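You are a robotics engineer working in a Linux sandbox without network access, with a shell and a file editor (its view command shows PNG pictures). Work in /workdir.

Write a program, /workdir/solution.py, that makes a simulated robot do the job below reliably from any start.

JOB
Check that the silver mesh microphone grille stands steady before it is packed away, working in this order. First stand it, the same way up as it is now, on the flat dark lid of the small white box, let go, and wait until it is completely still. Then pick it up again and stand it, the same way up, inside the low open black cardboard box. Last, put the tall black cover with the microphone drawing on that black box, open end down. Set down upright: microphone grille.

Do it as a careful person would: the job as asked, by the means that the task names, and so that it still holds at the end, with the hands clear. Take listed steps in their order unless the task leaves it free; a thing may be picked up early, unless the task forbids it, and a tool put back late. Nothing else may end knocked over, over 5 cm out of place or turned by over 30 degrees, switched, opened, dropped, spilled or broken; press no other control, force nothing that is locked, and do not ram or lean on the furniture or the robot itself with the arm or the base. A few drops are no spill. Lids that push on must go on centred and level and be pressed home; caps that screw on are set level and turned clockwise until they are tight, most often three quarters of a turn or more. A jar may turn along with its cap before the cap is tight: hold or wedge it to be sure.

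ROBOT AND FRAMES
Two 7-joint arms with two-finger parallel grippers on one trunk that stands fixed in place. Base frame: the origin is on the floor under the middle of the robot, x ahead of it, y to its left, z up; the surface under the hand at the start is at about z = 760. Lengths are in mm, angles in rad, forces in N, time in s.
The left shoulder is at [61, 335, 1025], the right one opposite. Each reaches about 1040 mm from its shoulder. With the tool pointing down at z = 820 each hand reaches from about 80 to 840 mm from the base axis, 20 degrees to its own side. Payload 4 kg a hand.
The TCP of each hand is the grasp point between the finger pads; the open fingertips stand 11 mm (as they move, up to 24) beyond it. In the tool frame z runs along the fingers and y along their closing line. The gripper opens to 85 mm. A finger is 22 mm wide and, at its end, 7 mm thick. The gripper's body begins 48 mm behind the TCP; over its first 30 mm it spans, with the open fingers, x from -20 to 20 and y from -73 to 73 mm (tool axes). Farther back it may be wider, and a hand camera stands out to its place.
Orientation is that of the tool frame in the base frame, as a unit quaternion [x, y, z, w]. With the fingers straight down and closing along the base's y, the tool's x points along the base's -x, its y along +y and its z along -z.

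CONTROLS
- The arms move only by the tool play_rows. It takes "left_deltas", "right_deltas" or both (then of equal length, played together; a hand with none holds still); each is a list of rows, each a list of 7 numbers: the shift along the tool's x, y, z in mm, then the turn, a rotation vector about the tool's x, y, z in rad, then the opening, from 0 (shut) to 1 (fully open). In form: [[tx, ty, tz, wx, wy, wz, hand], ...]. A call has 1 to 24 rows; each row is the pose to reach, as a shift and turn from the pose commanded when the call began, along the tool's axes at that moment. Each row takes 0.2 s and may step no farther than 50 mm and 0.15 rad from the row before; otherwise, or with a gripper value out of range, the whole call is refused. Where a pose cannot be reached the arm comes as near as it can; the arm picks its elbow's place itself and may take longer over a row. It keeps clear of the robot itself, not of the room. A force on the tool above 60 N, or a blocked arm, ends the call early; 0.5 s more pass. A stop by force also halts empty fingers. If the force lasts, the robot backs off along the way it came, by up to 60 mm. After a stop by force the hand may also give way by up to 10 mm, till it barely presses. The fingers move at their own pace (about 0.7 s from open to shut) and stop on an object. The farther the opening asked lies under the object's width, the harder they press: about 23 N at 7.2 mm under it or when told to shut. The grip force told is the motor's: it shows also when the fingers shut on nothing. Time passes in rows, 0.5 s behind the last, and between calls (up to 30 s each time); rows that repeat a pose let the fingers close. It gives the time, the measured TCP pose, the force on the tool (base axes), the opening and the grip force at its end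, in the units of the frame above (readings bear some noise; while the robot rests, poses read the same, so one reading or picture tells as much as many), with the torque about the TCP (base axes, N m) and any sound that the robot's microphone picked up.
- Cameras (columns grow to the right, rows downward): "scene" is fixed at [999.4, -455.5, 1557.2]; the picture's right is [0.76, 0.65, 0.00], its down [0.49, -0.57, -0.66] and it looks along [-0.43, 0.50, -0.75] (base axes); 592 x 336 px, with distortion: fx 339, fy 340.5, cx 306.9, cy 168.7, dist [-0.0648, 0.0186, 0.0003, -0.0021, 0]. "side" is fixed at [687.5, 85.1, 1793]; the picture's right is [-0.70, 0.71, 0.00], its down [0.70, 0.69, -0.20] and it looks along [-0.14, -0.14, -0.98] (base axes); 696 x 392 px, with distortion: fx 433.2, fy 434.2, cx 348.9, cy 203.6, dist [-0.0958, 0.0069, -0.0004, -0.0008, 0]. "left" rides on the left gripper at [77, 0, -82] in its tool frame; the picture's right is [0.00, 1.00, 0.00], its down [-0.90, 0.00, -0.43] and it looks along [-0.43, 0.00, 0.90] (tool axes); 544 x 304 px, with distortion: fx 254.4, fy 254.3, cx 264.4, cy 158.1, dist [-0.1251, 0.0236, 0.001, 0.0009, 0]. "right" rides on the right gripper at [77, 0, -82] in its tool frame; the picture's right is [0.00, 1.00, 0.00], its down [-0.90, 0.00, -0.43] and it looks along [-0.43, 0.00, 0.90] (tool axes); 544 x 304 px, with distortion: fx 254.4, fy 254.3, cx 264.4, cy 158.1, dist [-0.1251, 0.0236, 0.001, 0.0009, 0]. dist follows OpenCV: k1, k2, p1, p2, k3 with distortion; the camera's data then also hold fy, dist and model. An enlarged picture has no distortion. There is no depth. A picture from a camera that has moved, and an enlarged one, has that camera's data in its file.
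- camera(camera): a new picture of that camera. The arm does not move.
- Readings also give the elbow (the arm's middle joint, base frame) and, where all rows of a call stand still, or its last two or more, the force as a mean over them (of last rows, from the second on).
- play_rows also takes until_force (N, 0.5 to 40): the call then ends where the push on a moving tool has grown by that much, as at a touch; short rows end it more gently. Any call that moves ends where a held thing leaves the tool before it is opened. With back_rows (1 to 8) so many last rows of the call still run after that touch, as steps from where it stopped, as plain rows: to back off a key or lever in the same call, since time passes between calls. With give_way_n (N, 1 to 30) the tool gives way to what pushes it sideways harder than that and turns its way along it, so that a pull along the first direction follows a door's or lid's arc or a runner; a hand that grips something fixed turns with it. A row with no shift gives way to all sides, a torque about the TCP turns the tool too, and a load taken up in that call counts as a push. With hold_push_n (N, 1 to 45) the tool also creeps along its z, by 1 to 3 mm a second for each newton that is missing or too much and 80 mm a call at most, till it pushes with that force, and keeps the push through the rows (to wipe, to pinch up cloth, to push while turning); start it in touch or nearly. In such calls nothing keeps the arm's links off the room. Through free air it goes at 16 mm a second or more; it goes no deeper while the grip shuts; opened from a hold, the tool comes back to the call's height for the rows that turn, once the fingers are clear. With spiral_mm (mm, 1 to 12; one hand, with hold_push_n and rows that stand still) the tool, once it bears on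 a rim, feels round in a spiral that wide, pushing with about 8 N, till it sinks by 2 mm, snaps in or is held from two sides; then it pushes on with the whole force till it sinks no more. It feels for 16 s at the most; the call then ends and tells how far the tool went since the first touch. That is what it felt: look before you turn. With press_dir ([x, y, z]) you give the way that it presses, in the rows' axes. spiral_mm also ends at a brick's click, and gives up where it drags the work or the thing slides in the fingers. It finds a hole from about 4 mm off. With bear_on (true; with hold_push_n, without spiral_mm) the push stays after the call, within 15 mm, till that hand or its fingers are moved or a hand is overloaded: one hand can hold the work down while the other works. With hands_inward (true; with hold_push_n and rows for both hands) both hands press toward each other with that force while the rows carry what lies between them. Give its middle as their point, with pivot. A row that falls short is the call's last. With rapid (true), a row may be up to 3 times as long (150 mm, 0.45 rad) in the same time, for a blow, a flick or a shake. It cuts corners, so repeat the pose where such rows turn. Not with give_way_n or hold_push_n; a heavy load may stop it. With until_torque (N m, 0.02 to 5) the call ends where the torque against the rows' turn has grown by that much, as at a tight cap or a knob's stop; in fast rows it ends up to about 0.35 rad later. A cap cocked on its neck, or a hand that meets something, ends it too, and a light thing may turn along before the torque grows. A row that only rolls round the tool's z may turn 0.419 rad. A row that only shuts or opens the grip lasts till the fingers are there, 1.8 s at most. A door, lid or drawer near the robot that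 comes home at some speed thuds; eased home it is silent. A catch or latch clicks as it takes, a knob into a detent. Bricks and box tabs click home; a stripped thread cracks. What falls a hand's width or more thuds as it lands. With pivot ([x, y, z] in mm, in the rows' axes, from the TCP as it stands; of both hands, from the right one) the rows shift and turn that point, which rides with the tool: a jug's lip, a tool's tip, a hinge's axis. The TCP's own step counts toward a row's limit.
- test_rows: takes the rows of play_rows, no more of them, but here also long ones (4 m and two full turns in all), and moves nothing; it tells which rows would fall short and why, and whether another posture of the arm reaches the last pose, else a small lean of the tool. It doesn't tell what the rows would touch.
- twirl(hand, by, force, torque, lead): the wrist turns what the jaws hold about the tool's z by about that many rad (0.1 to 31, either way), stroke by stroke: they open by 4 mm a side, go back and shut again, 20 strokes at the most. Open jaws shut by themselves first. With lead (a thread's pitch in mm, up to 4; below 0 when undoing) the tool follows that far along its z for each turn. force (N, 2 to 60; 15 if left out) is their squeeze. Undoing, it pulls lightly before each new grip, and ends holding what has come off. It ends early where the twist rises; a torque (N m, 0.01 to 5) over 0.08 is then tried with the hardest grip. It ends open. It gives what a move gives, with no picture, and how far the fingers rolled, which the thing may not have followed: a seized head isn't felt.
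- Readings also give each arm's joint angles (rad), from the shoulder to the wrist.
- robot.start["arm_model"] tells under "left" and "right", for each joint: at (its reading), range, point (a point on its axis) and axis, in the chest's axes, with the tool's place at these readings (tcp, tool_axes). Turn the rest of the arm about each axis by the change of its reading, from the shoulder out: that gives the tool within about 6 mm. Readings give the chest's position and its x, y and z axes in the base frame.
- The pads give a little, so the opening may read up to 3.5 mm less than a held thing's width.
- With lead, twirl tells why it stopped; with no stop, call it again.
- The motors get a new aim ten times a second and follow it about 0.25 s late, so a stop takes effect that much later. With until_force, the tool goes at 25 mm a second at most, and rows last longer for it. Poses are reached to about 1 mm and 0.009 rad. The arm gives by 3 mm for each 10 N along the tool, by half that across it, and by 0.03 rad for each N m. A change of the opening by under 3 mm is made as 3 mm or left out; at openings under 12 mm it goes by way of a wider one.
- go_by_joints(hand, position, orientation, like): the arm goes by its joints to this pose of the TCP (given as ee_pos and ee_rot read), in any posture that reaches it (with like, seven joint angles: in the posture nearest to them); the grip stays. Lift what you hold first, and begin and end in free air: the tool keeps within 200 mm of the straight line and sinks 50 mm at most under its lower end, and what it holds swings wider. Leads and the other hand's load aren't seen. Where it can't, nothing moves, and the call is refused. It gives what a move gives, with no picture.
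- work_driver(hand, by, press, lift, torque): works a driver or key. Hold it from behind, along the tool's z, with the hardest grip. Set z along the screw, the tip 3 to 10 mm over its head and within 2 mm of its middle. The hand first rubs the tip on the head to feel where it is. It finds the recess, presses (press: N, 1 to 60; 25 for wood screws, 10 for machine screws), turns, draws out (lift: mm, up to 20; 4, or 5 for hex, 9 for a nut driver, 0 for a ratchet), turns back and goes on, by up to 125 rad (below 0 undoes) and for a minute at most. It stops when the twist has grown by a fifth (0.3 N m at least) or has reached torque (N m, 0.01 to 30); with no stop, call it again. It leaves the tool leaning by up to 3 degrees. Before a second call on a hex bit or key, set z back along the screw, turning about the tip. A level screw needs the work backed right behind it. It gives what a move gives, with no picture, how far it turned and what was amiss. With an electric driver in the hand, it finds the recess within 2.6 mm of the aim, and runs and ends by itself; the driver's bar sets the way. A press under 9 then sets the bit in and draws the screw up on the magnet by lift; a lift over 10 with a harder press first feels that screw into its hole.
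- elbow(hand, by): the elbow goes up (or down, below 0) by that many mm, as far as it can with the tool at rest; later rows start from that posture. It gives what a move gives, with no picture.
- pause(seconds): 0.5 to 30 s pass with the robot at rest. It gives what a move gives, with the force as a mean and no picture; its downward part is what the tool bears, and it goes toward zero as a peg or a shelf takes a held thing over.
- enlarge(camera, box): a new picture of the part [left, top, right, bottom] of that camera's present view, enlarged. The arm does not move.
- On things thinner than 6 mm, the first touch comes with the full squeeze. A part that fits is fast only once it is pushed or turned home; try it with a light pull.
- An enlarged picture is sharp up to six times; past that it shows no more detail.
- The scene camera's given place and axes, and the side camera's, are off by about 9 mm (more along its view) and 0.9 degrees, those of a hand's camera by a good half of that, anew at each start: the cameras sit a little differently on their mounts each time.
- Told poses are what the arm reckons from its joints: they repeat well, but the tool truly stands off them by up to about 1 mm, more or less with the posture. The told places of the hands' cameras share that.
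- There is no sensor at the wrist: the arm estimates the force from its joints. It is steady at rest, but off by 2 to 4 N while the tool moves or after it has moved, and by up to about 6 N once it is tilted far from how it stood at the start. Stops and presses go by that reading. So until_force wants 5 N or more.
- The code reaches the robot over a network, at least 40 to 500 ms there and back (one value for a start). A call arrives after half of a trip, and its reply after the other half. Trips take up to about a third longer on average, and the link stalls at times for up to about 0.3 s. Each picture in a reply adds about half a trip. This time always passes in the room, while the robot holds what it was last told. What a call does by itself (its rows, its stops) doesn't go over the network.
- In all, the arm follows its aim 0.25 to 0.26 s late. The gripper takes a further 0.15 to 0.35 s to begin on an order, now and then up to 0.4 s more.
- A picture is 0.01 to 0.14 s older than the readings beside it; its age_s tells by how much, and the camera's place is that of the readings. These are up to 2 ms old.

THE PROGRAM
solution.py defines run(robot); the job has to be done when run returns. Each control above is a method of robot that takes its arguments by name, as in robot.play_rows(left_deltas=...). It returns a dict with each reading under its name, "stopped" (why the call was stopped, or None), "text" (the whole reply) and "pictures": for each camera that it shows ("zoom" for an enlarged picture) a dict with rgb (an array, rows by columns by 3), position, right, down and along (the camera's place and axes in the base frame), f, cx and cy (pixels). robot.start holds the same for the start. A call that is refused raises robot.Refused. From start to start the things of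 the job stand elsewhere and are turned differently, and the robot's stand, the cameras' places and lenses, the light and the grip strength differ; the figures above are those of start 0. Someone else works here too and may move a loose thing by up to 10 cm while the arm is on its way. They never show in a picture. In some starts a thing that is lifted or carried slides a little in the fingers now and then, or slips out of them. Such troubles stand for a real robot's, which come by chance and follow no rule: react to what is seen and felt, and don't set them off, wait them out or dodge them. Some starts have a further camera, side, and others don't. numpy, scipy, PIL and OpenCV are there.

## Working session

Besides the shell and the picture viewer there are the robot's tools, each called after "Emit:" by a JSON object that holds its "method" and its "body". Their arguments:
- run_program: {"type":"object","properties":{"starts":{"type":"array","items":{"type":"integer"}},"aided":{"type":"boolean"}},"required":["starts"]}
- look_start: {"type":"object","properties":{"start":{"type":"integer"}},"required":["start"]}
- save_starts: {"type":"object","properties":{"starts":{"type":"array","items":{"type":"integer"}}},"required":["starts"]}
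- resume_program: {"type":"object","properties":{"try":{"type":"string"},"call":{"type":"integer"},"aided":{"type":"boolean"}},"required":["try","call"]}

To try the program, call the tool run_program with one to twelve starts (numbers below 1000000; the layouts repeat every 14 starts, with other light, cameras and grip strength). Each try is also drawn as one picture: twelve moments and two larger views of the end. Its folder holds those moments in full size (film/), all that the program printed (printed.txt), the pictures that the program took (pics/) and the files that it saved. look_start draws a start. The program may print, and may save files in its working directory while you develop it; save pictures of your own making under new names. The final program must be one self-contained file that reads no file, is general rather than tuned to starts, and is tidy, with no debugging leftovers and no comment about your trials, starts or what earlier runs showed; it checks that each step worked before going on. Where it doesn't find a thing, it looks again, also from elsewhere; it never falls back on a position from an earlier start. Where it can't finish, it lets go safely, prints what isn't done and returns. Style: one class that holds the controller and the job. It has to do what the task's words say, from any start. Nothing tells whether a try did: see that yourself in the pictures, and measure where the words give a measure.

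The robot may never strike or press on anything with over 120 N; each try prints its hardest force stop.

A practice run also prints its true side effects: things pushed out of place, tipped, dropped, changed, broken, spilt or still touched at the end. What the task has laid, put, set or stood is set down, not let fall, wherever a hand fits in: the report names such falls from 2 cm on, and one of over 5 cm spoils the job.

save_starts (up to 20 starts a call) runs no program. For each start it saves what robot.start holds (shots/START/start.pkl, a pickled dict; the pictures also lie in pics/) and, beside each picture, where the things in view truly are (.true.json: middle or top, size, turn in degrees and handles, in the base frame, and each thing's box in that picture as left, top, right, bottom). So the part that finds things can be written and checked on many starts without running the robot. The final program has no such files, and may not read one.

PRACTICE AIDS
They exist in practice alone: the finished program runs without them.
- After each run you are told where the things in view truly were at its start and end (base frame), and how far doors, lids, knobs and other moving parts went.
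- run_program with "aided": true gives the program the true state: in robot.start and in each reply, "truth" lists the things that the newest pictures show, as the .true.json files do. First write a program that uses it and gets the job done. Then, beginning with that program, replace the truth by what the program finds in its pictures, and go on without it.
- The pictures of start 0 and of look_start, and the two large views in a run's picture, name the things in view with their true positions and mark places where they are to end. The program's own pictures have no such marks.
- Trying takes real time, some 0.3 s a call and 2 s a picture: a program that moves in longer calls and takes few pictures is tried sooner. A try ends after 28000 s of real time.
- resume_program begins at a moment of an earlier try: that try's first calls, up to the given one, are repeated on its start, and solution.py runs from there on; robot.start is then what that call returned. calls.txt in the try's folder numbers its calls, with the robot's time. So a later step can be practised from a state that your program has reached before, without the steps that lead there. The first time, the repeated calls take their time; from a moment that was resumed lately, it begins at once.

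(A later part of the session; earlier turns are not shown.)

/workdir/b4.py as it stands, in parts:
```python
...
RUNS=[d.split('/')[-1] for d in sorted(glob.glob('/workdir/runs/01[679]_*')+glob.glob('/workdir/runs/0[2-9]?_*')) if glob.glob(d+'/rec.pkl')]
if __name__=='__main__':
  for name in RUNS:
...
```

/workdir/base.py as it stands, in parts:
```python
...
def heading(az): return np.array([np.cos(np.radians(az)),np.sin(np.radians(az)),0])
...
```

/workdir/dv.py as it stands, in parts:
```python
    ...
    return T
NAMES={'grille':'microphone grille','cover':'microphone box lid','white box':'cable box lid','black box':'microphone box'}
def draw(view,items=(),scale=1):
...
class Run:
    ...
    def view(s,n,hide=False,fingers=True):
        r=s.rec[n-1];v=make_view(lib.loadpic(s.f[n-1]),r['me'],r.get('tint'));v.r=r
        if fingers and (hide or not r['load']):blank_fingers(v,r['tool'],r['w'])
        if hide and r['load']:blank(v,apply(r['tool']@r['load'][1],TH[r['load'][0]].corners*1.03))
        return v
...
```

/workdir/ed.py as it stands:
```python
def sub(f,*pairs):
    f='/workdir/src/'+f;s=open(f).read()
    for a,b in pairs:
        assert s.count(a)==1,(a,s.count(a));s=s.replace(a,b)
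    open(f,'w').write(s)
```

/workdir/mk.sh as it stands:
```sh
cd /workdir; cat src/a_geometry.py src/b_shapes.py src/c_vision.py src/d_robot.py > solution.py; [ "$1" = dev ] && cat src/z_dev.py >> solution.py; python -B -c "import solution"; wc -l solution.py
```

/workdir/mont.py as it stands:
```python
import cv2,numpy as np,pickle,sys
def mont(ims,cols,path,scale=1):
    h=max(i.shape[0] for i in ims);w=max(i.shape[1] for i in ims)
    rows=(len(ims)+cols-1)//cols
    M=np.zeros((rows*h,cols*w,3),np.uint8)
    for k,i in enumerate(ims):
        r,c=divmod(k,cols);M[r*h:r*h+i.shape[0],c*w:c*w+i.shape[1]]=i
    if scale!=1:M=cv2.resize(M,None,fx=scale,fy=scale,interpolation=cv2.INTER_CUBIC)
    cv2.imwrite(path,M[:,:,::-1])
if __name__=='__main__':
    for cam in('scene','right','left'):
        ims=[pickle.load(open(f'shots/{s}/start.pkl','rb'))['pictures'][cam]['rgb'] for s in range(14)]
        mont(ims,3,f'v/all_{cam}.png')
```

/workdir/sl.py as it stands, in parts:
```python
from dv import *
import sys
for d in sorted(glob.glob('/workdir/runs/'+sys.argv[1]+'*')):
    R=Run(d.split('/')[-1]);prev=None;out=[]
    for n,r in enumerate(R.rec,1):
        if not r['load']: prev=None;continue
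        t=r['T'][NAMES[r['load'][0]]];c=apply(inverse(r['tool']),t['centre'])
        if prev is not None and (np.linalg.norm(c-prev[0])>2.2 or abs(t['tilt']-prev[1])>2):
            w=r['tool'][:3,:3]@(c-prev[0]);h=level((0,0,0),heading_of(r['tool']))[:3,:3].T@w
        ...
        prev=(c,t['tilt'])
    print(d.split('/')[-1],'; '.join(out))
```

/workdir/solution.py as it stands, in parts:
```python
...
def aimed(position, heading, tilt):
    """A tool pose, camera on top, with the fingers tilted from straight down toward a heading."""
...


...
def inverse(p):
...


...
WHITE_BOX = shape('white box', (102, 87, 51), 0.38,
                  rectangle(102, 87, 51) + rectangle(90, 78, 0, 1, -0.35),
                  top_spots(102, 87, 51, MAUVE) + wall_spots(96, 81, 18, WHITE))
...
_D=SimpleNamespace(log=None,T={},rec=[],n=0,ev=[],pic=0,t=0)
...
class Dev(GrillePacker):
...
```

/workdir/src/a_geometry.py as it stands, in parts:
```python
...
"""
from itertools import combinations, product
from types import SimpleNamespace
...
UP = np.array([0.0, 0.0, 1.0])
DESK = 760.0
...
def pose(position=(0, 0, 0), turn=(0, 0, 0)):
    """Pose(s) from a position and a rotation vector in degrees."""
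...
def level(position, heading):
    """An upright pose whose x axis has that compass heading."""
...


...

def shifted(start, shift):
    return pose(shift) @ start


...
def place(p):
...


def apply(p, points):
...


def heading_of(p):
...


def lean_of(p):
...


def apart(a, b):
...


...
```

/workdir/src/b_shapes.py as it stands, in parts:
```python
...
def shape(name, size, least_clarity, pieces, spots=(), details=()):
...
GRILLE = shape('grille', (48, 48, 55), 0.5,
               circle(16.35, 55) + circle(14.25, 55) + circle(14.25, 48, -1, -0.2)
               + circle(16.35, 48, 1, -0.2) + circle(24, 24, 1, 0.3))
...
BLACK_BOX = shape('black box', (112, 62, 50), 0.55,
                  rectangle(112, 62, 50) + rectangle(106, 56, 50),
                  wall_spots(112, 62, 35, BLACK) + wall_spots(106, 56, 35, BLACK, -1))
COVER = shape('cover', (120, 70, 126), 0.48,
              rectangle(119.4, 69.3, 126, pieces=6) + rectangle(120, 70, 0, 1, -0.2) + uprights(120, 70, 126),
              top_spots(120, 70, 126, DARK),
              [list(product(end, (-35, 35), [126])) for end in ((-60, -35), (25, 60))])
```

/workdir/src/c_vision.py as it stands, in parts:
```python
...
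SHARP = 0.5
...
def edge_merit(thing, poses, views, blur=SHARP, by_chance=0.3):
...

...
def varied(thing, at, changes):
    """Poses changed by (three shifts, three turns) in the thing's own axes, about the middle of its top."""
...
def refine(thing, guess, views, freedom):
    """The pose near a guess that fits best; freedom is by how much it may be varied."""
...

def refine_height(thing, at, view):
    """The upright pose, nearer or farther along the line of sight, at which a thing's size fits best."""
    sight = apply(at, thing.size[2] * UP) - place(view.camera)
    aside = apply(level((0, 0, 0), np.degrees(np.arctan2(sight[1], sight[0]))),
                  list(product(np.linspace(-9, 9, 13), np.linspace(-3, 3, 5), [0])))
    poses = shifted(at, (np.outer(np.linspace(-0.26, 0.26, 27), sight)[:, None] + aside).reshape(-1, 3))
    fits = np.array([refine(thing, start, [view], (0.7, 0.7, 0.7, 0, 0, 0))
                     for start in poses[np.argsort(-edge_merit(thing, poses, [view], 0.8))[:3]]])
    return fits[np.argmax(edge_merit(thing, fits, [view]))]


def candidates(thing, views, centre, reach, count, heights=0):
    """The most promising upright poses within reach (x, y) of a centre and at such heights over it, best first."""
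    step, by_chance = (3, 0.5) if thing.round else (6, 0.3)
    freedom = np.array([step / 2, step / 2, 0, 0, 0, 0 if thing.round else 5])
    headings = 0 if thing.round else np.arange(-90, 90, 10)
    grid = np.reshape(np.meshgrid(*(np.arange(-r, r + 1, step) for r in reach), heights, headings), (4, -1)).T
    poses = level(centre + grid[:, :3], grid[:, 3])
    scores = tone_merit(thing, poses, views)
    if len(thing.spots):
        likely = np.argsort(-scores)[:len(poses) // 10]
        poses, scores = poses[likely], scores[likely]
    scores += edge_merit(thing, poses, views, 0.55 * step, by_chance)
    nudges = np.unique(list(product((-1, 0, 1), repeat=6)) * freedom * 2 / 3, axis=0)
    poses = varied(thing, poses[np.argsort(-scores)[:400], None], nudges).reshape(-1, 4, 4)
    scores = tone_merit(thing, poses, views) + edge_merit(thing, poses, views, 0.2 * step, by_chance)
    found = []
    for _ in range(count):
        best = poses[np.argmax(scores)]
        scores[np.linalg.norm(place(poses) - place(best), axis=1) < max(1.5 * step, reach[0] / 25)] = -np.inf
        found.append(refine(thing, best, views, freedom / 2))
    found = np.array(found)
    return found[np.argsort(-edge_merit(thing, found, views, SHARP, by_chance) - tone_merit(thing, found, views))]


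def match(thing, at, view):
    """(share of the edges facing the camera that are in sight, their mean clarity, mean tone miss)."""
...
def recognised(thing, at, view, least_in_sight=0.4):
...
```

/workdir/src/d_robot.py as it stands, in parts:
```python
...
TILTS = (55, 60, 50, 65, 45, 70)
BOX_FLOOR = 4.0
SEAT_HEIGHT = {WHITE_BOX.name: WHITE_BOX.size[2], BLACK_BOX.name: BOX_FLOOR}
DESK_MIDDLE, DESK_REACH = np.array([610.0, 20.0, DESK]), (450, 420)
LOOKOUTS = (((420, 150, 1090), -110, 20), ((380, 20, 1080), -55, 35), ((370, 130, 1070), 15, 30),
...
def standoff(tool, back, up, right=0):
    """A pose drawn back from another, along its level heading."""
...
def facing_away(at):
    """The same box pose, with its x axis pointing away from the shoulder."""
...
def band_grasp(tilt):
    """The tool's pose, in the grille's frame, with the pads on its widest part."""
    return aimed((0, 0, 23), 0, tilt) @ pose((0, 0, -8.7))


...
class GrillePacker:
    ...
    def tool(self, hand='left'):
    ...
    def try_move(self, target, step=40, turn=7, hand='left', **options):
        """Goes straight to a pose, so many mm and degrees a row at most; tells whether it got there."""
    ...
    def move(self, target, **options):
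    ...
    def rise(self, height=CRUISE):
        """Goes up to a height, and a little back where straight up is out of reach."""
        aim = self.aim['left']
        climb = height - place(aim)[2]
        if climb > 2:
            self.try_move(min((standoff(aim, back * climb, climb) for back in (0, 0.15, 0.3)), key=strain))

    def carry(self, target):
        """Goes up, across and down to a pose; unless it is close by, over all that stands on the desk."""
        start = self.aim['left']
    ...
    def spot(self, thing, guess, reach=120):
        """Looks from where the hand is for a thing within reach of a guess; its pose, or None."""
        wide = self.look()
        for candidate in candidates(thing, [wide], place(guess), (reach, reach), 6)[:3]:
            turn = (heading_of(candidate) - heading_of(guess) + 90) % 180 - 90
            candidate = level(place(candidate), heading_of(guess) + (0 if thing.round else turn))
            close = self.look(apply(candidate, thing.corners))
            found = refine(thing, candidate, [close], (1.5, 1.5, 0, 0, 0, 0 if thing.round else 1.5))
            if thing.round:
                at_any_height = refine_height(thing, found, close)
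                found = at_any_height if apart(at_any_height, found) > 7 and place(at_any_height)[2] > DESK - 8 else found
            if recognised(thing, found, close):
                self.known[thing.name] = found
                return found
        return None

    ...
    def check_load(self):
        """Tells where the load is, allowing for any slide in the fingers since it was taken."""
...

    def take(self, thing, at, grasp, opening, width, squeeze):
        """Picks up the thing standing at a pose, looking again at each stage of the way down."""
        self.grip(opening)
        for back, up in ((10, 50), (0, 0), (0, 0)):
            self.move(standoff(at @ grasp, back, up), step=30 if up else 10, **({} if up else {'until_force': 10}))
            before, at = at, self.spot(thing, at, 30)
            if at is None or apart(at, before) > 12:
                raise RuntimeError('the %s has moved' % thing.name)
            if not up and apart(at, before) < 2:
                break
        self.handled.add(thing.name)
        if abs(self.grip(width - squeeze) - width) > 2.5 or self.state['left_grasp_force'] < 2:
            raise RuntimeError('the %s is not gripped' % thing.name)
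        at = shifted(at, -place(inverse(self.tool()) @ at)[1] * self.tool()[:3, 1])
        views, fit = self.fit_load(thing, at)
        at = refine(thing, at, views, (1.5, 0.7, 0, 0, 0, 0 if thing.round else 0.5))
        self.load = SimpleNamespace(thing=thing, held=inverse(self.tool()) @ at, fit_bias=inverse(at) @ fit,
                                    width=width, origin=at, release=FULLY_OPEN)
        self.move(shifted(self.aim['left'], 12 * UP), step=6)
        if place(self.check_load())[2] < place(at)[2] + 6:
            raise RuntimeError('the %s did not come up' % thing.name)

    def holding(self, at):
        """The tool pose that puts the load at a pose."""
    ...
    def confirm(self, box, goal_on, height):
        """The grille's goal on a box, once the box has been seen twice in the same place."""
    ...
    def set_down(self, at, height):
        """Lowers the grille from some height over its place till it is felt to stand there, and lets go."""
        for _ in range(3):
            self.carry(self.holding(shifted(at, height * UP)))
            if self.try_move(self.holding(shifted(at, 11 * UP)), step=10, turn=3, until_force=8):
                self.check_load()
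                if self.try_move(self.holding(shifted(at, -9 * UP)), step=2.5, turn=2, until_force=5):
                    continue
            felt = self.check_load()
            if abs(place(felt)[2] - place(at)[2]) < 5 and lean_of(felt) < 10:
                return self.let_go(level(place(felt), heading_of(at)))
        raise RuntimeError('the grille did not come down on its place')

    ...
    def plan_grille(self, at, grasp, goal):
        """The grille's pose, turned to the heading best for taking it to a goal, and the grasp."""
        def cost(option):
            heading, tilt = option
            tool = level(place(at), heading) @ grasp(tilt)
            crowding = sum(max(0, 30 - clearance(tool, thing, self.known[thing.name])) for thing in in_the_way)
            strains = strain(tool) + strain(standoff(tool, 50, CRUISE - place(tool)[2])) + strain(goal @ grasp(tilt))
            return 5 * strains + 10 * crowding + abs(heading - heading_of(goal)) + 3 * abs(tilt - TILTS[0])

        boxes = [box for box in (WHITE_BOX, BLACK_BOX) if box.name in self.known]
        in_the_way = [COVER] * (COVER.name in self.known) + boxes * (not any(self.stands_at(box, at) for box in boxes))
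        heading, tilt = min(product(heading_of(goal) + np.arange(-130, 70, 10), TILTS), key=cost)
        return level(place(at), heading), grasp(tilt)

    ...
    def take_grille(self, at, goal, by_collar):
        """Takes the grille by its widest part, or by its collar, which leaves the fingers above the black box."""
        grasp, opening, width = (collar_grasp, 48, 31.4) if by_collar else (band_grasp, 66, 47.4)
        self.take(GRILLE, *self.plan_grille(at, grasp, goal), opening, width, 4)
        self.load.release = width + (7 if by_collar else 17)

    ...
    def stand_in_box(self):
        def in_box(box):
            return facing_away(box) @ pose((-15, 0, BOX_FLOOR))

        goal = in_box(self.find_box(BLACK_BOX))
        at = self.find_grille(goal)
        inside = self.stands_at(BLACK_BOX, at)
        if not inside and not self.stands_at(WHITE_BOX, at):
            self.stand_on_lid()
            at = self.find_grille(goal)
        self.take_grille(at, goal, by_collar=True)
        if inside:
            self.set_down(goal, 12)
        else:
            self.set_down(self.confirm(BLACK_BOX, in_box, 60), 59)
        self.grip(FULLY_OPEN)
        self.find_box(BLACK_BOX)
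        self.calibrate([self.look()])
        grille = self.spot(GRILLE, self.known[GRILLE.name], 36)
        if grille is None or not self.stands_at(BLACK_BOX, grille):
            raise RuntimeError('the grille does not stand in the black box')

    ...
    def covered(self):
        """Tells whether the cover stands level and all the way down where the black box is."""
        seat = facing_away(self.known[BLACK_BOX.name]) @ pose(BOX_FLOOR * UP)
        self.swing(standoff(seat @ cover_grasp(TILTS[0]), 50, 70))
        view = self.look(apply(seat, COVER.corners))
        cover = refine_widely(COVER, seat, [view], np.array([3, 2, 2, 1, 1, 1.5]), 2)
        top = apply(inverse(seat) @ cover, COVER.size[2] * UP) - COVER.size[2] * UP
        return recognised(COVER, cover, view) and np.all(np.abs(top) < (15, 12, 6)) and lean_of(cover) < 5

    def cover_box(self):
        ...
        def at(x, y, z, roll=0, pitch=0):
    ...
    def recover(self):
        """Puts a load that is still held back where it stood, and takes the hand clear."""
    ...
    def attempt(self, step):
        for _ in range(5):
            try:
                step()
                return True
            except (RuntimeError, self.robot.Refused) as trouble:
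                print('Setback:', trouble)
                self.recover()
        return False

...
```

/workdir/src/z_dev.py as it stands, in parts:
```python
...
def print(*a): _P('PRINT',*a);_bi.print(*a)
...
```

```bash
cd /workdir; python - <<'E'
from dv import *
import collections
L=collections.defaultdict(list)
for d in sorted(glob.glob('/workdir/runs/01[679]*')+glob.glob('/workdir/runs/020*')):
    R=Run(d.split('/')[-1]);k=int(d.split('start')[-1])
    first=[r for r in R.rec if r['load']]
    T=R.rec[R.rec.index(first[0])-2]['T'] if False else R.rec[min(len(R.rec)-1,20)]['T']
    L[k%14].append((k,[T[n]['centre'][:2] for n in NAMES.values() if n in T]))
for l in sorted(L):
    a=np.array([x[1] for x in L[l]]);print(l,[x[0] for x in L[l]],np.ptp(a,axis=0).max(1))
E
grep -h "see cover" runs/020_start3[0-9]/log.txt runs/019*/log.txt | grep -E "\[(8|9)[0-9][0-9]\.[0-9]* " | cut -c1-140
```

```text
0 [14, 28] [0. 0. 1. 0.]
1 [15, 29] [0. 0. 0. 0.]
2 [16, 30, 30] [0. 0. 0. 0.]
3 [17, 31] [0. 0. 0. 0.]
4 [18, 32] [0. 0. 0. 0.]
5 [19, 33] [0. 0. 1. 0.]
6 [20, 34] [0. 0. 0. 0.]
7 [21, 35] [0. 0. 1. 0.]
8 [22, 22, 36] [0. 0. 1. 0.]
9 [23, 37] [0. 0. 1. 0.]
10 [24, 38] [0. 0. 0. 0.]
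11 [25, 39] [0. 0. 1. 0.]
12 [26, 40] [0. 0. 0. 0.]
13 [27, 41] [0. 0. 0. 0.]
166 231.5    see cover pic 89 [894.5   4.7 763.5] err [-0.8  0.  -0.5 -0.1  1.2  0. ] m 1.00 0.68 0.00
141 186.1    see cover pic 71 [881.6  18.5 758. ] err [379.2 127.9  -2.   -4.    1.8   0. ] m 1.00 0.50 0.10
214 251.9    see cover pic 114 [898.9   6.6 763.5] err [ 0.2  0.5 -0.5  0.2  0.6  0. ] m 1.00 0.65 0.00
160 309.1    see cover pic 82 [949.4 -44.3 763.8] err [ 0.5  0.  -0.2 -0.3  0.9  0. ] m 1.00 0.71 0.00
169 275.7    see cover pic 90 [894.7   6.1 764.1] err [-2.  -0.8  0.1  0.2  0.6  0. ] m 1.00 0.66 0.00
169 232.5    see cover pic 93 [896.5 -46.5 765. ] err [-0.8 -0.5  1.  -0.8  0.9  0. ] m 1.00 0.71 0.00
174 272.8    see cover pic 96 [895.9   4.3 763.8] err [-1.9 -0.7 -0.2 -0.   0.2  0. ] m 1.00 0.66 0.00
174 213.6    see cover pic 95 [947.2  57.4 764.5] err [ 0.2  0.9  0.5 -0.7  0.5  0. ] m 1.00 0.68 0.00
178 248.9    see cover pic 99 [891.1   5.7 765.8] err [-5.2 -0.8  1.7 -0.4  0.8  0. ] m 1.00 0.65 0.00
175 219.7    see cover pic 94 [893.6 -41.9 764.7] err [-2.1  1.6  0.7  0.2  0.5  0. ] m 1.00 0.73 0.00
167 218.9    see cover pic 91 [898.3   5.9 763.2] err [ 0.7 -0.7 -0.8 -0.3  0.6  0. ] m 1.00 0.69 0.00
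168 206.2    see cover pic 89 [945.1  57.6 766. ] err [-0.9  0.9  2.  -0.4  0.6  0. ] m 1.00 0.71 0.00
163 207.6    see cover pic 85 [897.8   7.6 763.8] err [-0.1  0.5 -0.2  0.5  0.9  0. ] m 1.00 0.66 0.00
167 273.5    see cover pic 88 [895.5 -43.7 765.7] err [-1.7  0.7  1.7  0.2  0.4  0. ] m 1.00 0.67 0.00
```

```bash
cd /workdir; cat > h2.py <<'E'
from dv import *
import sys
def refine_freely(thing, at, view):
    random = np.random.default_rng(0)
    sight = apply(at, thing.size[2] * UP) - place(view.camera)
    changes = random.normal(size=(12000, 6)) * (3, 3, 0, 14, 14, 0)
    poses = shifted(varied(thing, at, changes), np.outer(random.uniform(-0.3, 0.3, len(changes)), sight))
    starts = poses[np.argsort(-edge_merit(thing, poses, [view], 1.0))[:6]]
    fits = np.array([refine(thing, start, [view], (1, 1, 2, 4, 4, 0)) for start in starts])
    return fits[np.argmax(edge_merit(thing, fits, [view]))]
if __name__=='__main__':
  for name in sys.argv[1:]:
    R=Run(name)
    for e in R.ev:
        if e['thing']=='grille' and e['where'][-1]=='spot':
            v=R.view(e['pic']);t=v.r['T']['microphone grille']
            if e['err'] is None or np.linalg.norm(np.cross(np.array(t['centre'])-place(v.camera),apply(e['at'],27*UP)-place(v.camera)))/apart(e['at'],v.camera)>25 and e['pic']%5: continue
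            f=e['at'];t0=time.time();a=refine_freely(GRILLE,f,v);t0=time.time()-t0
            m=edge_merit(GRILLE,np.array([f,a]),[v])
            print(name,e['pic'],'d%.0f'%apart(v.camera,a),'err',np.round(apply(a,27.5*UP)-t['centre'],1),'lean %.0f/%d'%(lean_of(a),t['tilt']),'c %.2f>%.2f m %.1f>%.1f'%(match(GRILLE,f,v)[1],match(GRILLE,a,v)[1],*m),'%.1fs'%t0)
E
python h2.py 020_start40 020_start30 | cut -c12-
```

```text
 13 d438 err [-0.3  0.2  5.4] lean 2/0 c 0.80>0.83 m 19.4>19.7 0.3s
 18 d318 err [-0.5 -1.  -0.7] lean 2/0 c 0.77>0.78 m 18.5>19.0 0.2s
 20 d194 err [-0.9  0.3  0.6] lean 2/0 c 0.75>0.76 m 16.1>17.1 0.3s
 22 d141 err [-0.1  0.8  1.4] lean 2/0 c 0.74>0.74 m 16.2>16.9 0.3s
 31 d217 err [-0.1 -0.  -1.7] lean 1/0 c 0.68>0.68 m 15.9>16.0 0.3s
 33 d216 err [-0.3  0.1 -1.1] lean 0/0 c 0.68>0.68 m 16.0>16.0 0.3s
 37 d269 err [ 0.2 -0.1 -0.3] lean 0/0 c 0.71>0.71 m 16.1>16.4 0.3s
 39 d236 err [ 0.5 -0.4 -1.9] lean 2/0 c 0.69>0.71 m 14.6>16.3 0.3s
 41 d182 err [-1.1 -0.5  0.2] lean 2/0 c 0.72>0.73 m 15.4>16.0 0.3s
 48 d270 err [ 0.5 -0.3 -2.3] lean 18/17 c 0.47>0.72 m 7.6>15.7 0.3s
 50 d292 err [ -74.7 -149.   -24.1] lean 44/17 c 0.49>0.59 m 0.9>2.9 0.3s
 61 d452 err [ 0.7 -0.8 -2.4] lean 18/17 c 0.37>0.66 m 2.8>12.2 0.3s
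 62 d453 err [ 1.2 -0.8 -2.8] lean 18/17 c 0.43>0.65 m 5.3>14.3 0.3s
 63 d459 err [ 5.3 -0.4 -6.3] lean 17/17 c 0.37>0.63 m 3.1>12.5 0.3s
 65 d701 err [ 136.7  231.9 -117.2] lean 21/17 c 0.33>0.45 m -0.5>6.2 0.3s
 70 d572 err [151.  128.3 -22.8] lean 40/17 c 0.38>0.61 m 3.2>12.8 0.3s
 78 d502 err [ 27.8 -10.5 -38.6] lean 26/17 c 0.38>0.57 m 3.3>11.5 0.3s
 79 d506 err [ 30.4 -11.7 -41.8] lean 27/17 c 0.40>0.55 m 4.1>10.5 0.3s
 80 d464 err [ 3.1 -1.2 -4.1] lean 16/17 c 0.43>0.63 m 5.3>13.9 0.3s
 90 d484 err [ 90.8 125.2  32.3] lean 35/17 c 0.39>0.70 m 3.7>16.7 0.3s
 100 d618 err [  83.5   73.  -130.8] lean 40/17 c 0.35>0.62 m 2.0>13.4 0.3s
 103 d454 err [ 1.9 -0.4 -3.2] lean 17/17 c 0.44>0.67 m 5.7>15.1 0.3s
 104 d454 err [ 1.9 -0.2 -3.4] lean 18/17 c 0.43>0.68 m 5.1>15.7 0.3s
 105 d454 err [ 1.6 -0.1 -3.2] lean 17/17 c 0.38>0.67 m 3.3>13.3 0.3s
 119 d571 err [  45.6   48.9 -104.7] lean 36/17 c 0.38>0.54 m 3.1>10.1 0.3s
 121 d454 err [ 1.8 -0.2 -3.6] lean 17/17 c 0.44>0.68 m 5.7>15.5 0.3s
 122 d454 err [ 2.4 -0.2 -3.9] lean 17/17 c 0.44>0.67 m 5.5>15.2 0.3s
 123 d453 err [ 1.6 -0.4 -3. ] lean 18/17 c 0.38>0.68 m 3.4>14.1 0.3s
 125 d512 err [-66.2 242.6 -47.2] lean 42/17 c 0.35>0.73 m 2.2>18.0 0.3s
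 130 d719 err [ 123.5  231.7 -103.1] lean 24/17 c 0.34>0.46 m -0.4>6.8 0.3s
 140 d502 err [-72.9 226.5 -43.7] lean 39/17 c 0.34>0.83 m 1.6>22.3 0.3s
 142 d467 err [ 4.7 -1.6 -6.8] lean 17/17 c 0.40>0.63 m 4.2>11.7 0.3s
 143 d465 err [ 2.9 -1.5 -4.4] lean 17/17 c 0.39>0.63 m 3.7>12.3 0.3s
 144 d612 err [ 108.2  -34.4 -116.8] lean 35/17 c 0.38>0.55 m 3.3>10.7 0.3s
 150 d475 err [ 84.3 124.4  36.8] lean 36/17 c 0.39>0.83 m 3.7>22.2 0.3s
 159 d521 err [ 38.5   0.5 -79.5] lean 45/17 c 0.39>0.58 m 3.7>11.7 0.3s
 160 d492 err [ 10.3   1.4 -63.3] lean 43/17 c 0.37>0.56 m 2.8>10.8 0.3s
 163 d453 err [ 2.  -0.3 -3.2] lean 18/17 c 0.36>0.64 m 2.5>13.7 0.3s
 164 d454 err [ 2.7 -0.1 -3.8] lean 17/17 c 0.43>0.65 m 5.5>15.1 0.3s
 165 d456 err [ 3.9 -0.  -5. ] lean 18/17 c 0.37>0.64 m 2.8>15.3 0.3s
 179 d516 err [ 30.8   1.1 -79.2] lean 47/17 c 0.37>0.49 m 2.7>9.5 0.3s
 181 d454 err [ 2.  -0.5 -3.8] lean 17/17 c 0.44>0.64 m 5.8>14.8 0.3s
 182 d453 err [ 1.6 -0.3 -3.2] lean 17/17 c 0.38>0.64 m 3.2>14.0 0.3s
 183 d453 err [ 1.5 -0.1 -2.9] lean 17/17 c 0.40>0.66 m 4.1>14.6 0.3s
 185 d452 err [-97.3 209.9  -7. ] lean 42/17 c 0.37>0.66 m 2.9>15.0 0.3s
 190 d734 err [ 134.4  241.3 -115.8] lean 31/17 c 0.34>0.47 m -0.3>6.9 0.3s
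 198 d462 err [ 1.  -1.1 -2.9] lean 17/17 c 0.40>0.63 m 3.9>12.2 0.3s
 199 d463 err [ 1.9 -1.5 -3.8] lean 17/17 c 0.40>0.64 m 4.0>12.8 0.3s
 200 d461 err [ 0.9 -1.1 -2.9] lean 17/17 c 0.39>0.63 m 3.5>12.3 0.3s
 210 d471 err [ 83.7 123.2  43.5] lean 36/17 c 0.38>0.65 m 3.4>14.6 0.3s
 220 d710 err [ 65.4   5.1 -94.7] lean 30/17 c 0.45>0.42 m 2.7>4.4 0.4s
 225 d536 err [-58.1 252.6 -68.2] lean 43/17 c 0.35>0.82 m 2.1>21.8 0.3s
 231 d451 err [ 0.7 -0.4 -2.3] lean 17/17 c 0.38>0.65 m 3.3>14.5 0.3s
 232 d453 err [ 2.1 -0.4 -3.6] lean 18/17 c 0.43>0.65 m 5.2>15.4 0.3s
 233 d454 err [ 2.5 -0.2 -4.1] lean 17/17 c 0.43>0.63 m 5.3>15.0 0.3s
 245 d666 err [ 139.3  191.7 -119.6] lean 25/17 c 0.37>0.44 m 1.5>5.9 0.3s
 249 d453 err [ 2.1 -0.1 -3.7] lean 17/17 c 0.37>0.63 m 2.9>13.7 0.3s
 250 d453 err [ 1.9 -0.  -3.5] lean 17/17 c 0.43>0.63 m 5.4>14.8 0.3s
 251 d453 err [ 2.2 -0.2 -3.7] lean 17/17 c 0.39>0.65 m 3.6>14.3 0.3s
 260 d500 err [-77.7 227.4 -41.5] lean 39/17 c 0.38>0.78 m 1.4>20.4 0.3s
 266 d499 err [ 25.8 -11.1 -36.6] lean 27/17 c 0.40>0.56 m 4.1>10.8 0.3s
 267 d460 err [-0.  -0.6 -1.9] lean 17/17 c 0.38>0.63 m 3.4>12.3 0.3s
 268 d460 err [-0.1 -0.7 -1.4] lean 17/17 c 0.43>0.63 m 5.5>13.9 0.3s
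 270 d477 err [ 85.3 125.1  36.4] lean 36/17 c 0.37>0.79 m 3.0>20.7 0.3s
 279 d453 err [ 1.8 -0.4 -2.7] lean 17/17 c 0.45>0.65 m 6.0>15.1 0.3s
 280 d452 err [ 1.4 -0.5 -2.4] lean 18/17 c 0.39>0.67 m 3.7>15.0 0.3s
 281 d453 err [ 1.3 -0.1 -2.1] lean 16/17 c 0.38>0.64 m 3.5>13.8 0.3s
 285 d559 err [-159.4  123.4  -46.9] lean 45/17 c 0.33>0.77 m 1.4>19.6 0.3s
 13 d443 err [-3.3 -0.8  1. ] lean 3/0 c 0.65>0.68 m 14.3>15.5 0.3s
 18 d309 err [-1.6 -0.3  0.7] lean 3/0 c 0.76>0.78 m 18.5>19.3 0.3s
 20 d186 err [-1.4  0.4  0.2] lean 1/0 c 0.77>0.80 m 17.5>18.4 0.3s
 22 d135 err [-0.6  1.   0.6] lean 1/0 c 0.78>0.77 m 18.1>18.0 0.3s
 31 d207 err [-0.2  0.3  1.5] lean 2/0 c 0.70>0.71 m 15.7>16.3 0.4s
 33 d207 err [-0.1  0.3  1.3] lean 2/0 c 0.70>0.71 m 15.7>16.5 0.3s
 37 d258 err [-1.4 -0.3  2. ] lean 1/0 c 0.70>0.70 m 15.1>16.0 0.3s
 39 d230 err [-0.  -1.1  0. ] lean 1/0 c 0.71>0.72 m 15.7>16.7 0.3s
 41 d177 err [-0.1 -1.4  1.5] lean 1/0 c 0.70>0.71 m 15.4>15.7 0.3s
 51 d295 err [-1.4  0.6  1.7] lean 1/0 c 0.77>0.79 m 19.4>19.7 0.4s
```

```bash
cd /workdir; python - <<'E'
from h2 import *
R=Run('020_start40');R2=Run('020_start30');ims=[]
for RR,n in ((R,61),(R,140),(R,150),(R2,13),(R2,18),(R2,51)):
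    e=[e for e in RR.ev if e['pic']==n][0];v=RR.view(n);a=refine_freely(GRILLE,e['at'],v)
    ims.append(draw(v,[(GRILLE,a)] if n>100 else []))
mont(ims,3,'v/a.png')
E
```

```text
(no output)
```

View /workdir/v/a.png

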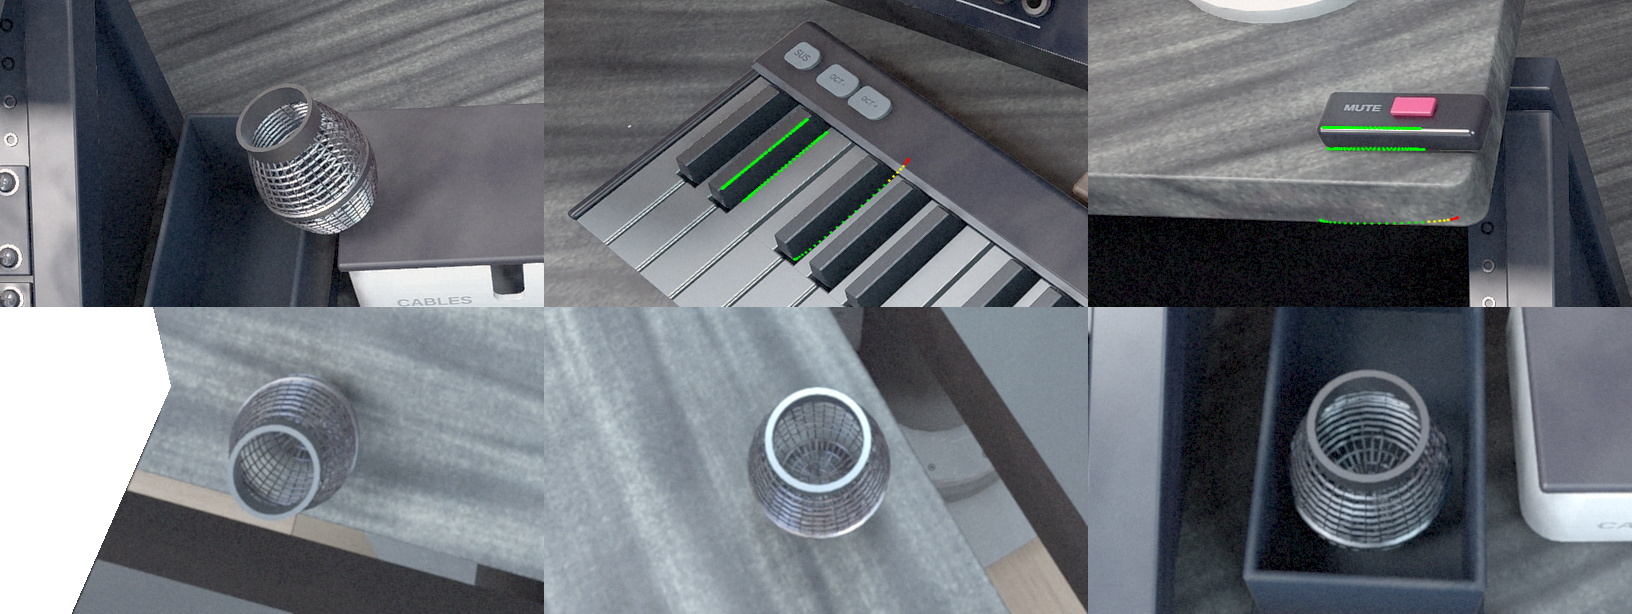

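```bash
cd /workdir; python - <<'E'
from ed import sub
import re
s=open('src/c_vision.py').read()
a=s.index('def refine_height');b=s.index('def candidates')
s=s[:a]+'''def refine_freely(thing, at, view):
    """The pose of a round thing at any height and lean, its top facing the camera, if that fits clearly better."""
    random = np.random.default_rng(0)
    sight = apply(at, thing.size[2] * UP) - place(view.camera)
    facing = lambda poses: poses[poses[:, :3, 2] @ sight < -0.35 * np.linalg.norm(sight)]
    changes = random.normal(size=(12000, 6)) * (3, 3, 0, 14, 14, 0)
    poses = facing(shifted(varied(thing, at, changes), np.outer(random.uniform(-0.3, 0.3, len(changes)), sight)))
    fits = facing(np.array([at] + [refine(thing, start, [view], (1, 1, 2, 4, 4, 0))
                                   for start in poses[np.argsort(-edge_merit(thing, poses, [view], 1.0))[:6]]]))
    least = max(1.2 * edge_merit(thing, at[None], [view])[0], 10)
    for fit in sorted(fits, key=lambda fit: -edge_merit(thing, fit[None], [view])[0]):
        if edge_merit(thing, fit[None], [view])[0] > least and place(fit)[2] > DESK - 8:
            return fit
    return at


'''+s[b:]
open('src/c_vision.py','w').write(s)
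E
cat > h2.py <<'E'
from dv import *
import sys
for name in sys.argv[1:]:
    R=Run(name);T=[];Fa=[];U=0
    for e in R.ev:
        if e['thing']=='grille' and e['where'][-1]=='spot':
            v=R.view(e['pic']);t=v.r['T'].get('microphone grille')
            if not t: continue
            f=e['at'];a=refine_freely(GRILLE,f,v)
            err=np.linalg.norm(apply(a,27.5*UP)-t['centre']);c=match(GRILLE,a,v)[1];m=edge_merit(GRILLE,a[None],[v])[0]
            if a is f: U+=err<8
            elif err<12:T.append('%d:%.2f/%.0f e%.0f l%.0f'%(e['pic'],c,m,err,lean_of(a)))
            else:Fa.append('%d:%.2f/%.0f e%.0f l%.0f'%(e['pic'],c,m,err,lean_of(a)))
    print(name,'kept',U,'true',len(T),T[:8],'\n  FALSE',Fa)
E
python h2.py 020_start40 019_start30 017_start22 020_start3{0,1,2,3,4,5}
```

```text
020_start40 kept 9 true 33 ['48:0.72/16 e2 l18', '61:0.66/15 e3 l18', '62:0.65/14 e3 l18', '63:0.63/14 e8 l17', '80:0.63/14 e5 l16', '103:0.67/15 e4 l17', '104:0.68/16 e4 l18', '105:0.67/15 e4 l17'] 
  FALSE ['78:0.57/11 e49 l26', '79:0.55/11 e53 l27', '144:0.54/10 e49 l25', '266:0.56/11 e46 l27']
019_start30 kept 0 true 0 [] 
  FALSE []
017_start22 kept 12 true 26 ['61:0.75/17 e3 l5', '63:0.79/18 e3 l0', '83:0.77/18 e3 l1', '85:0.80/18 e3 l0', '106:0.68/16 e2 l1', '108:0.69/15 e1 l2', '109:0.69/15 e1 l2', '110:0.68/15 e3 l1'] 
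  FALSE []
020_start30 kept 10 true 0 [] 
  FALSE []
020_start31 kept 10 true 0 [] 
  FALSE []
020_start32 kept 10 true 0 [] 
  FALSE []
020_start33 kept 10 true 0 [] 
  FALSE []
020_start34 kept 10 true 0 [] 
  FALSE []
020_start35 kept 10 true 0 [] 
  FALSE []
```

```bash
cd /workdir; python - <<'E'
from ed import sub
s=open('src/c_vision.py').read()
a=s.index('def refine_freely');b=s.index('def candidates')
s=s[:a]+'''def refine_freely(thing, at, view):
    """The pose of a round thing at any height and lean, its top toward the camera, if that fits clearly better."""
    def merit(poses, blur=SHARP):
        possible = (poses[:, :3, 2] @ sight < -0.35 * np.linalg.norm(sight)) & (place(poses)[:, 2] > DESK - 8)
        return np.where(possible, edge_merit(thing, poses, [view], blur), -np.inf)

    random = np.random.default_rng(0)
    sight = apply(at, thing.size[2] * UP) - place(view.camera)
    poses = varied(thing, at, random.normal(size=(12000, 6)) * (3, 3, 0, 14, 14, 0))
    poses = shifted(poses, np.outer(random.uniform(-0.3, 0.3, len(poses)), sight))
    starts = poses[np.argsort(-merit(poses, 1.0))[:6]]
    fits = np.array([refine(thing, start, [view], (1, 1, 2, 4, 4, 0)) for start in starts])
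    best = fits[np.argmax(merit(fits))]
    if merit(best[None])[0] < max(1.2 * merit(at[None])[0], 10):
        return at
    if lean_of(best) < 6:
        best = level(apply(best, thing.size[2] * UP) - thing.size[2] * UP, heading_of(at))
    return best if apart(best, at) > 5 or lean_of(best) >= 6 else at


'''+s[b:]
open('src/c_vision.py','w').write(s)
sub('a_geometry.py',('''def shifted(start, shift):''','''def turned(start, heading):
    """The same pose, turned about its own z axis to about that heading."""
    return start @ level((0, 0, 0), heading - heading_of(start))


def shifted(start, shift):'''))
sub('b_shapes.py',("COVER = shape('cover', (120, 70, 126), 0.48,","COVER = shape('cover', (120, 70, 126), 0.52,"))
sub('d_robot.py',
('''            if thing.round:
                at_any_height = refine_height(thing, found, close)
                found = at_any_height if apart(at_any_height, found) > 7 and place(at_any_height)[2] > DESK - 8 else found
''','''            found = refine_freely(thing, found, close) if thing.round else found
'''),
('''        if climb > 2:
            self.try_move(min((standoff(aim, back * climb, climb) for back in (0, 0.15, 0.3)), key=strain))
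''','''        if climb > 2:
            self.try_move(min((standoff(aim, back * climb, climb) for back in (0, 0.15, 0.3)), key=strain))
            if self.state['stopped']:
                raise RuntimeError('the hand did not get up: %s' % self.state['stopped'])
'''),
("tool = level(place(at), heading) @ grasp(tilt)","tool = turned(at, heading) @ grasp(tilt)"),
("return level(place(at), heading), grasp(tilt)","return turned(at, heading), grasp(tilt)"),
("def take(self, thing, at, grasp, opening, width, squeeze):","def take(self, thing, at, grasp, opening, width, squeeze, lift=12):"),
('''        self.move(shifted(self.aim['left'], 12 * UP), step=6)
        if place(self.check_load())[2] < place(at)[2] + 6:''','''        self.move(shifted(self.aim['left'], lift * UP), step=6)
        if place(self.check_load())[2] < place(at)[2] + lift / 3:'''),
('''        grasp, opening, width = (collar_grasp, 48, 31.4) if by_collar else (band_grasp, 66, 47.4)
        self.take(GRILLE, *self.plan_grille(at, grasp, goal), opening, width, 4)
''','''        grasp, opening, width, lift = (collar_grasp, 48, 31.4, 5) if by_collar else (band_grasp, 66, 47.4, 12)
        self.take(GRILLE, *self.plan_grille(at, grasp, goal), opening, width, 4, lift)
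'''),
('''        if inside:
            self.set_down(goal, 12)
        else:
            self.set_down(self.confirm(BLACK_BOX, in_box, 60), 59)
''','''        goal = goal if inside else self.confirm(BLACK_BOX, in_box, 60)
        self.set_down(goal, max(place(self.tool() @ self.load.held)[2] - place(goal)[2], 12))
'''),
('''        seat = facing_away(self.known[BLACK_BOX.name]) @ pose(BOX_FLOOR * UP)
''','''        box = facing_away(self.known[BLACK_BOX.name])
        seat = box @ pose(BOX_FLOOR * UP)
'''),
('''        return recognised(COVER, cover, view) and np.all(np.abs(top) < (15, 12, 6)) and lean_of(cover) < 5
''','''        still_open = recognised(BLACK_BOX, refine(BLACK_BOX, box, [view], (4, 4, 0, 0, 0, 2)), view)
        return (recognised(COVER, cover, view) and not still_open
                and np.all(np.abs(top) < (15, 12, 6)) and lean_of(cover) < 5)
'''))
E
grep -n "lean_of\|stands_at" src/d_robot.py
```

```text
350:            if abs(place(felt)[2] - place(at)[2]) < 5 and lean_of(felt) < 10:
362:    def stands_at(self, box, grille):
377:        in_the_way = [COVER] * (COVER.name in self.known) + boxes * (not any(self.stands_at(box, at) for box in boxes))
387:        if self.stands_at(BLACK_BOX, at):
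407:        self.take_grille(at, goal, by_collar=self.stands_at(BLACK_BOX, at))
417:            if now is None or not self.stands_at(WHITE_BOX, now):
430:        inside = self.stands_at(BLACK_BOX, at)
431:        if not inside and not self.stands_at(WHITE_BOX, at):
441:        if grille is None or not self.stands_at(BLACK_BOX, grille):
465:                and np.all(np.abs(top) < (15, 12, 6)) and lean_of(cover) < 5)
```

```bash
cd /workdir; python - <<'E'
from ed import sub
sub('d_robot.py',
('''    def stands_at(self, box, grille):
        """Tells whether the grille stands on the white box's lid, or on the black box's floor."""
        x, y, z = np.abs(place(inverse(self.known[box.name]) @ grille) - SEAT_HEIGHT[box.name] * UP)
        return x < box.size[0] / 2 - 15 and y < box.size[1] / 2 - 15 and z < 12
''','''    def rests_at(self, box, grille):
        """Tells whether the grille is on the white box's lid, or on the black box's floor."""
        x, y, z = np.abs(apply(inverse(self.known[box.name]) @ grille, BAND * UP) - (SEAT_HEIGHT[box.name] + BAND) * UP)
        return x < box.size[0] / 2 - 15 and y < box.size[1] / 2 - 15 and z < 12

    def stands_at(self, box, grille):
        return grille is not None and self.rests_at(box, grille) and lean_of(grille) < 8
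'''),
("not any(self.stands_at(box, at) for box in boxes)","not any(self.rests_at(box, at) for box in boxes)"),
("by_collar=self.stands_at(BLACK_BOX, at))","by_collar=self.rests_at(BLACK_BOX, at))"),
("if now is None or not self.stands_at(WHITE_BOX, now):","if not self.stands_at(WHITE_BOX, now):"),
("inside = self.stands_at(BLACK_BOX, at)","inside = self.rests_at(BLACK_BOX, at)"),
('''        grille = self.spot(GRILLE, self.known[GRILLE.name], 36)
        if grille is None or not self.stands_at(BLACK_BOX, grille):''','''        if not self.stands_at(BLACK_BOX, self.spot(GRILLE, self.known[GRILLE.name], 36)):'''),
("BOX_FLOOR = 4.0\n","BOX_FLOOR = 4.0\nBAND = 24.0\n"),
("aimed((0, 0, 23), 0, tilt)","aimed((0, 0, BAND - 1), 0, tilt)"),
('''        for _ in range(3):
            self.carry(self.holding(shifted(at, height * UP)))
            if self.try''','''        over = shifted(at, height * UP)
        for _ in range(3):
            self.carry(self.holding(over))
            if apart(self.check_load(), over) > 2.5:
                self.move(self.holding(over), step=5, turn=2)
            if self.try'''))
E
cat > mkres.py <<'E'
# mkres.py RUN call step [extra code]: dev build that resumes with the state of RUN at that call
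from dv import *
import sys,os
R=Run(sys.argv[1]);n=int(sys.argv[2]);pic=max(i for i,r in enumerate(R.rec,1) if r['n']<=n);r=R.rec[pic-1]
known={e['thing']:e['at'].tolist() for e in R.ev if e['pic']<=pic and e['ok'] and e['where']!=['load']}
os.system('sh mk.sh dev')
open('solution.py','a').write(f'''
def run(robot):
    _D.log=open('log.txt','w')
    start=dict(robot.start);start.update(robot.camera(camera='left'))
    s=Dev(type('R',(),dict(start=start,Refused=robot.Refused,__getattr__=lambda _,k:getattr(robot,k)))())
    s.known={{k:np.array(v) for k,v in {known}.items()}};s.mount_error=np.array({r['me'].tolist()});s.desk_tint={float(r['tint'])}
    s.calibrate=lambda v:None;s.opening=start['left_grip_width'];s.handled={{'grille'}};_D.n={n}
    try:
        {sys.argv[4] if len(sys.argv)>4 else 'pass'}
        for st in {sys.argv[3].split(',')}:
            if not s.attempt(getattr(s,st)):break
    finally:_pk.dump((_D.rec,_D.ev),open('rec.pkl','wb'))
''')
E
python mkres.py 020_start40 92 stand_in_box,cover_box,withdraw
```

```text
1002 solution.py
```

Emit:
{"method": "resume_program", "body": {"try": "020_start40", "call": 92, "aided": true}}

```text
start 40: the program crashed; ended at 146 s after 3 calls; force stops 0; side effects: none; picture: runs/021_start40/film.png
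truly, at the start (base frame, mm): microphone grille middle [351.0, 171.0, 787.0], turned -150.0 degrees; cable box lid middle [868.0, -38.0, 807.0], turned -112.0 degrees; microphone box top [893.0, 55.0, 764.0], turned -115.0 degrees; microphone box lid middle [482.0, -70.0, 823.0], turned 139.0 degrees; microphone box middle [893.0, 55.0, 785.0], turned -115.0 degrees; earphone case lid middle [430.0, 500.0, 779.0], turned to -0.0 degrees (shut 0.0, open 120.0); music keyboard cord middle [621.0, -37.0, 768.0]; mouse pad middle [653.0, 384.0, 761.0], turned -118.0 degrees; earphone case middle [430.0, 500.0, 766.0], turned -90.0 degrees; sticky note middle [834.0, 351.0, 1002.0], turned -112.0 degrees; high a piano key middle [681.0, 133.0, 783.0], turned to -0.0 degrees (shut 0.0, open 4.0); high g piano key middle [693.0, 150.0, 783.0], turned to -0.0 degrees (shut 0.0, open 4.0); high b piano key middle [671.0, 113.0, 783.0], turned to -0.0 degrees (shut 0.0, open 4.0); top c piano key middle [662.0, 96.0, 783.0], turned to -0.0 degrees (shut 0.0, open 4.0); high f piano key middle [709.0, 164.0, 783.0], turned to -0.0 degrees (shut 0.0, open 4.0); computer mouse middle [685.0, 439.0, 786.0], turned -108.0 degrees
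truly, at the end (base frame, mm): microphone grille middle [878.0, 20.0, 838.0], turned -93.0 degrees; cable box lid middle [868.0, -38.0, 807.0], turned -112.0 degrees; microphone box top [893.0, 55.0, 764.0], turned -115.0 degrees; microphone box lid middle [482.0, -70.0, 823.0], turned 139.0 degrees; microphone box middle [893.0, 55.0, 785.0], turned -115.0 degrees; remote mute button middle [947.0, 120.0, 921.0], slid to -0.0 (shut 0.0, open 1.0); remote control middle [949.0, 124.0, 915.0], turned -116.0 degrees; rack power switch middle [919.0, 171.0, 837.0], turned to 11.0 degrees (shut -11.0, open 11.0); cable box middle [868.0, -38.0, 783.0], turned -112.0 degrees; wooden palm rest middle [773.0, 81.0, 770.0], turned -124.0 degrees; jack adapter middle [891.0, 201.0, 807.0], turned -115.0 degrees; high d sharp piano key middle [746.0, 174.0, 787.0], turned to -0.0 degrees (shut 0.0, open 4.0); high f sharp piano key middle [722.0, 141.0, 787.0], turned to -0.0 degrees (shut 0.0, open 4.0); high c sharp piano key middle [758.0, 191.0, 787.0], turned to -0.0 degrees (shut 0.0, open 4.0); high g sharp piano key middle [710.0, 125.0, 787.0], turned to -0.0 degrees (shut 0.0, open 4.0); first cue knob middle [910.0, 251.0, 816.0], turned to 90.0 degrees (shut 0.0, open 270.0)
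truly, parts that move: earphone case lid turns from 0 (shut) to 120 (open) degrees: -0 at the start, -0 to -0 on the way, -0 at the end; high a piano key turns from 0 (shut) to 4 (open) degrees: -0 at the start, -0 to -0 on the way, -0 at the end; high g piano key turns from 0 (shut) to 4 (open) degrees: -0 at the start, -0 to -0 on the way, -0 at the end; high b piano key turns from 0 (shut) to 4 (open) degrees: -0 at the start, -0 to -0 on the way, -0 at the end; top c piano key turns from 0 (shut) to 4 (open) degrees: -0 at the start, -0 to -0 on the way, -0 at the end; high f piano key turns from 0 (shut) to 4 (open) degrees: -0 at the start, -0 to -0 on the way, -0 at the end; high e piano key turns from 0 (shut) to 4 (open) degrees: -0 at the start, -0 to -0 on the way, -0 at the end; high a sharp piano key turns from 0 (shut) to 4 (open) degrees: -0 at the start, -0 to -0 on the way, -0 at the end
", line 540, in carry
    self.rise(height)
    ~~~~~~~~~^^^^^^^^
  File "solution.py", line 532, in rise
    self.try_move(min((standoff(aim, back * climb, climb) for back in (0, 0.15, 0.3)), key=strain))
    ~~~~~~~~~~~~~^^^^^^^^^^^^^^^^^^^^^^^^^^^^^^^^^^^^^^^^^^^^^^^^^^^^^^^^^^^^^^^^^^^^^^^^^^^^^^^^^^
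  File "solution.py", line 508, in try_move
    stopped = self.call('play_rows', **self.rows(leg, hand), **options)['stopped']
              ~~~~~~~~~^^^^^^^^^^^^^^^^^^^^^^^^^^^^^^^^^^^^^^^^^^^^^^^^
  File "solution.py", line 979, in call
    r=super().call(control,**k);_D.n+=1;_D.t=r.get('time_s',_D.t)
  File "solution.py", line 488, in call
    reply = getattr(self.robot, control)(**arguments)
           ~~~~~~~~~~~~^^
Refused: 1.0023529411764707 is not a number from 0 to 1

During handling of the above exception, another exception occurred:

Traceback (most recent call last):
  File "solution.py", line 1013, in run
    if not s.attempt(getattr(s,st)):break
           ~~~~~~~~~^^^^^^^^^^^^^^^
  File "solution.py", line 993, in attempt
    def attempt(s,step): _P('=====',step.__name__);return super().attempt(step)
                                                          ~~~~~~~~~~~~~~~^^^^^^
  File "solution.py", line 929, in attempt
    self.recover()
    ~~~~~~~~~~~~^^
  File "solution.py", line 918, in recover
    self.grip(max(self.opening, min(self.state['left_grip_width'] + 7, FULLY_OPEN)))
    ~~~~~~~~~^^^^^^^^^^^^^^^^^^^^^^^^^^^^^^^^^^^^^^^^^^^^^^^^^^^^^^^^^^^^^^^^^^^^^^^
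  File "solution.py", line 524, in grip
    self.call('play_rows', **self.rows([self.aim['left']]))
    ~~~~~~~~~^^^^^^^^^^^^^^^^^^^^^^^^^^^^^^^^^^^^^^^^^^^^^^
  File "solution.py", line 979, in call
    r=super().call(control,**k);_D.n+=1;_D.t=r.get('time_s',_D.t)
  File "solution.py", line 488, in call
    reply = getattr(self.robot, control)(**arguments)
Refused: 1.0023529411764707 is not a number from 0 to 1
```

```bash
cd /workdir; python - <<'E'
from ed import sub
sub('d_robot.py',
('''        for _ in range(5):
            try:
                step()
                return True
            except (RuntimeError, self.robot.Refused) as trouble:
                print('Setback:', trouble)
                self.recover()
''','''        troubles = RuntimeError, ValueError, self.robot.Refused
        for _ in range(5):
            try:
                step()
                return True
            except troubles as trouble:
                print('Setback:', trouble)
                with suppress(*troubles):
                    self.recover()
'''))
sub('a_geometry.py',("from itertools","from contextlib import suppress\nfrom itertools"))
E
sed -i "s/s.opening=start\['left_grip_width'\]/s.opening=min(85,start['left_grip_width'])/" mkres.py
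python mkres.py 020_start40 92 stand_in_box,cover_box,withdraw
```

```text
1005 solution.py
```

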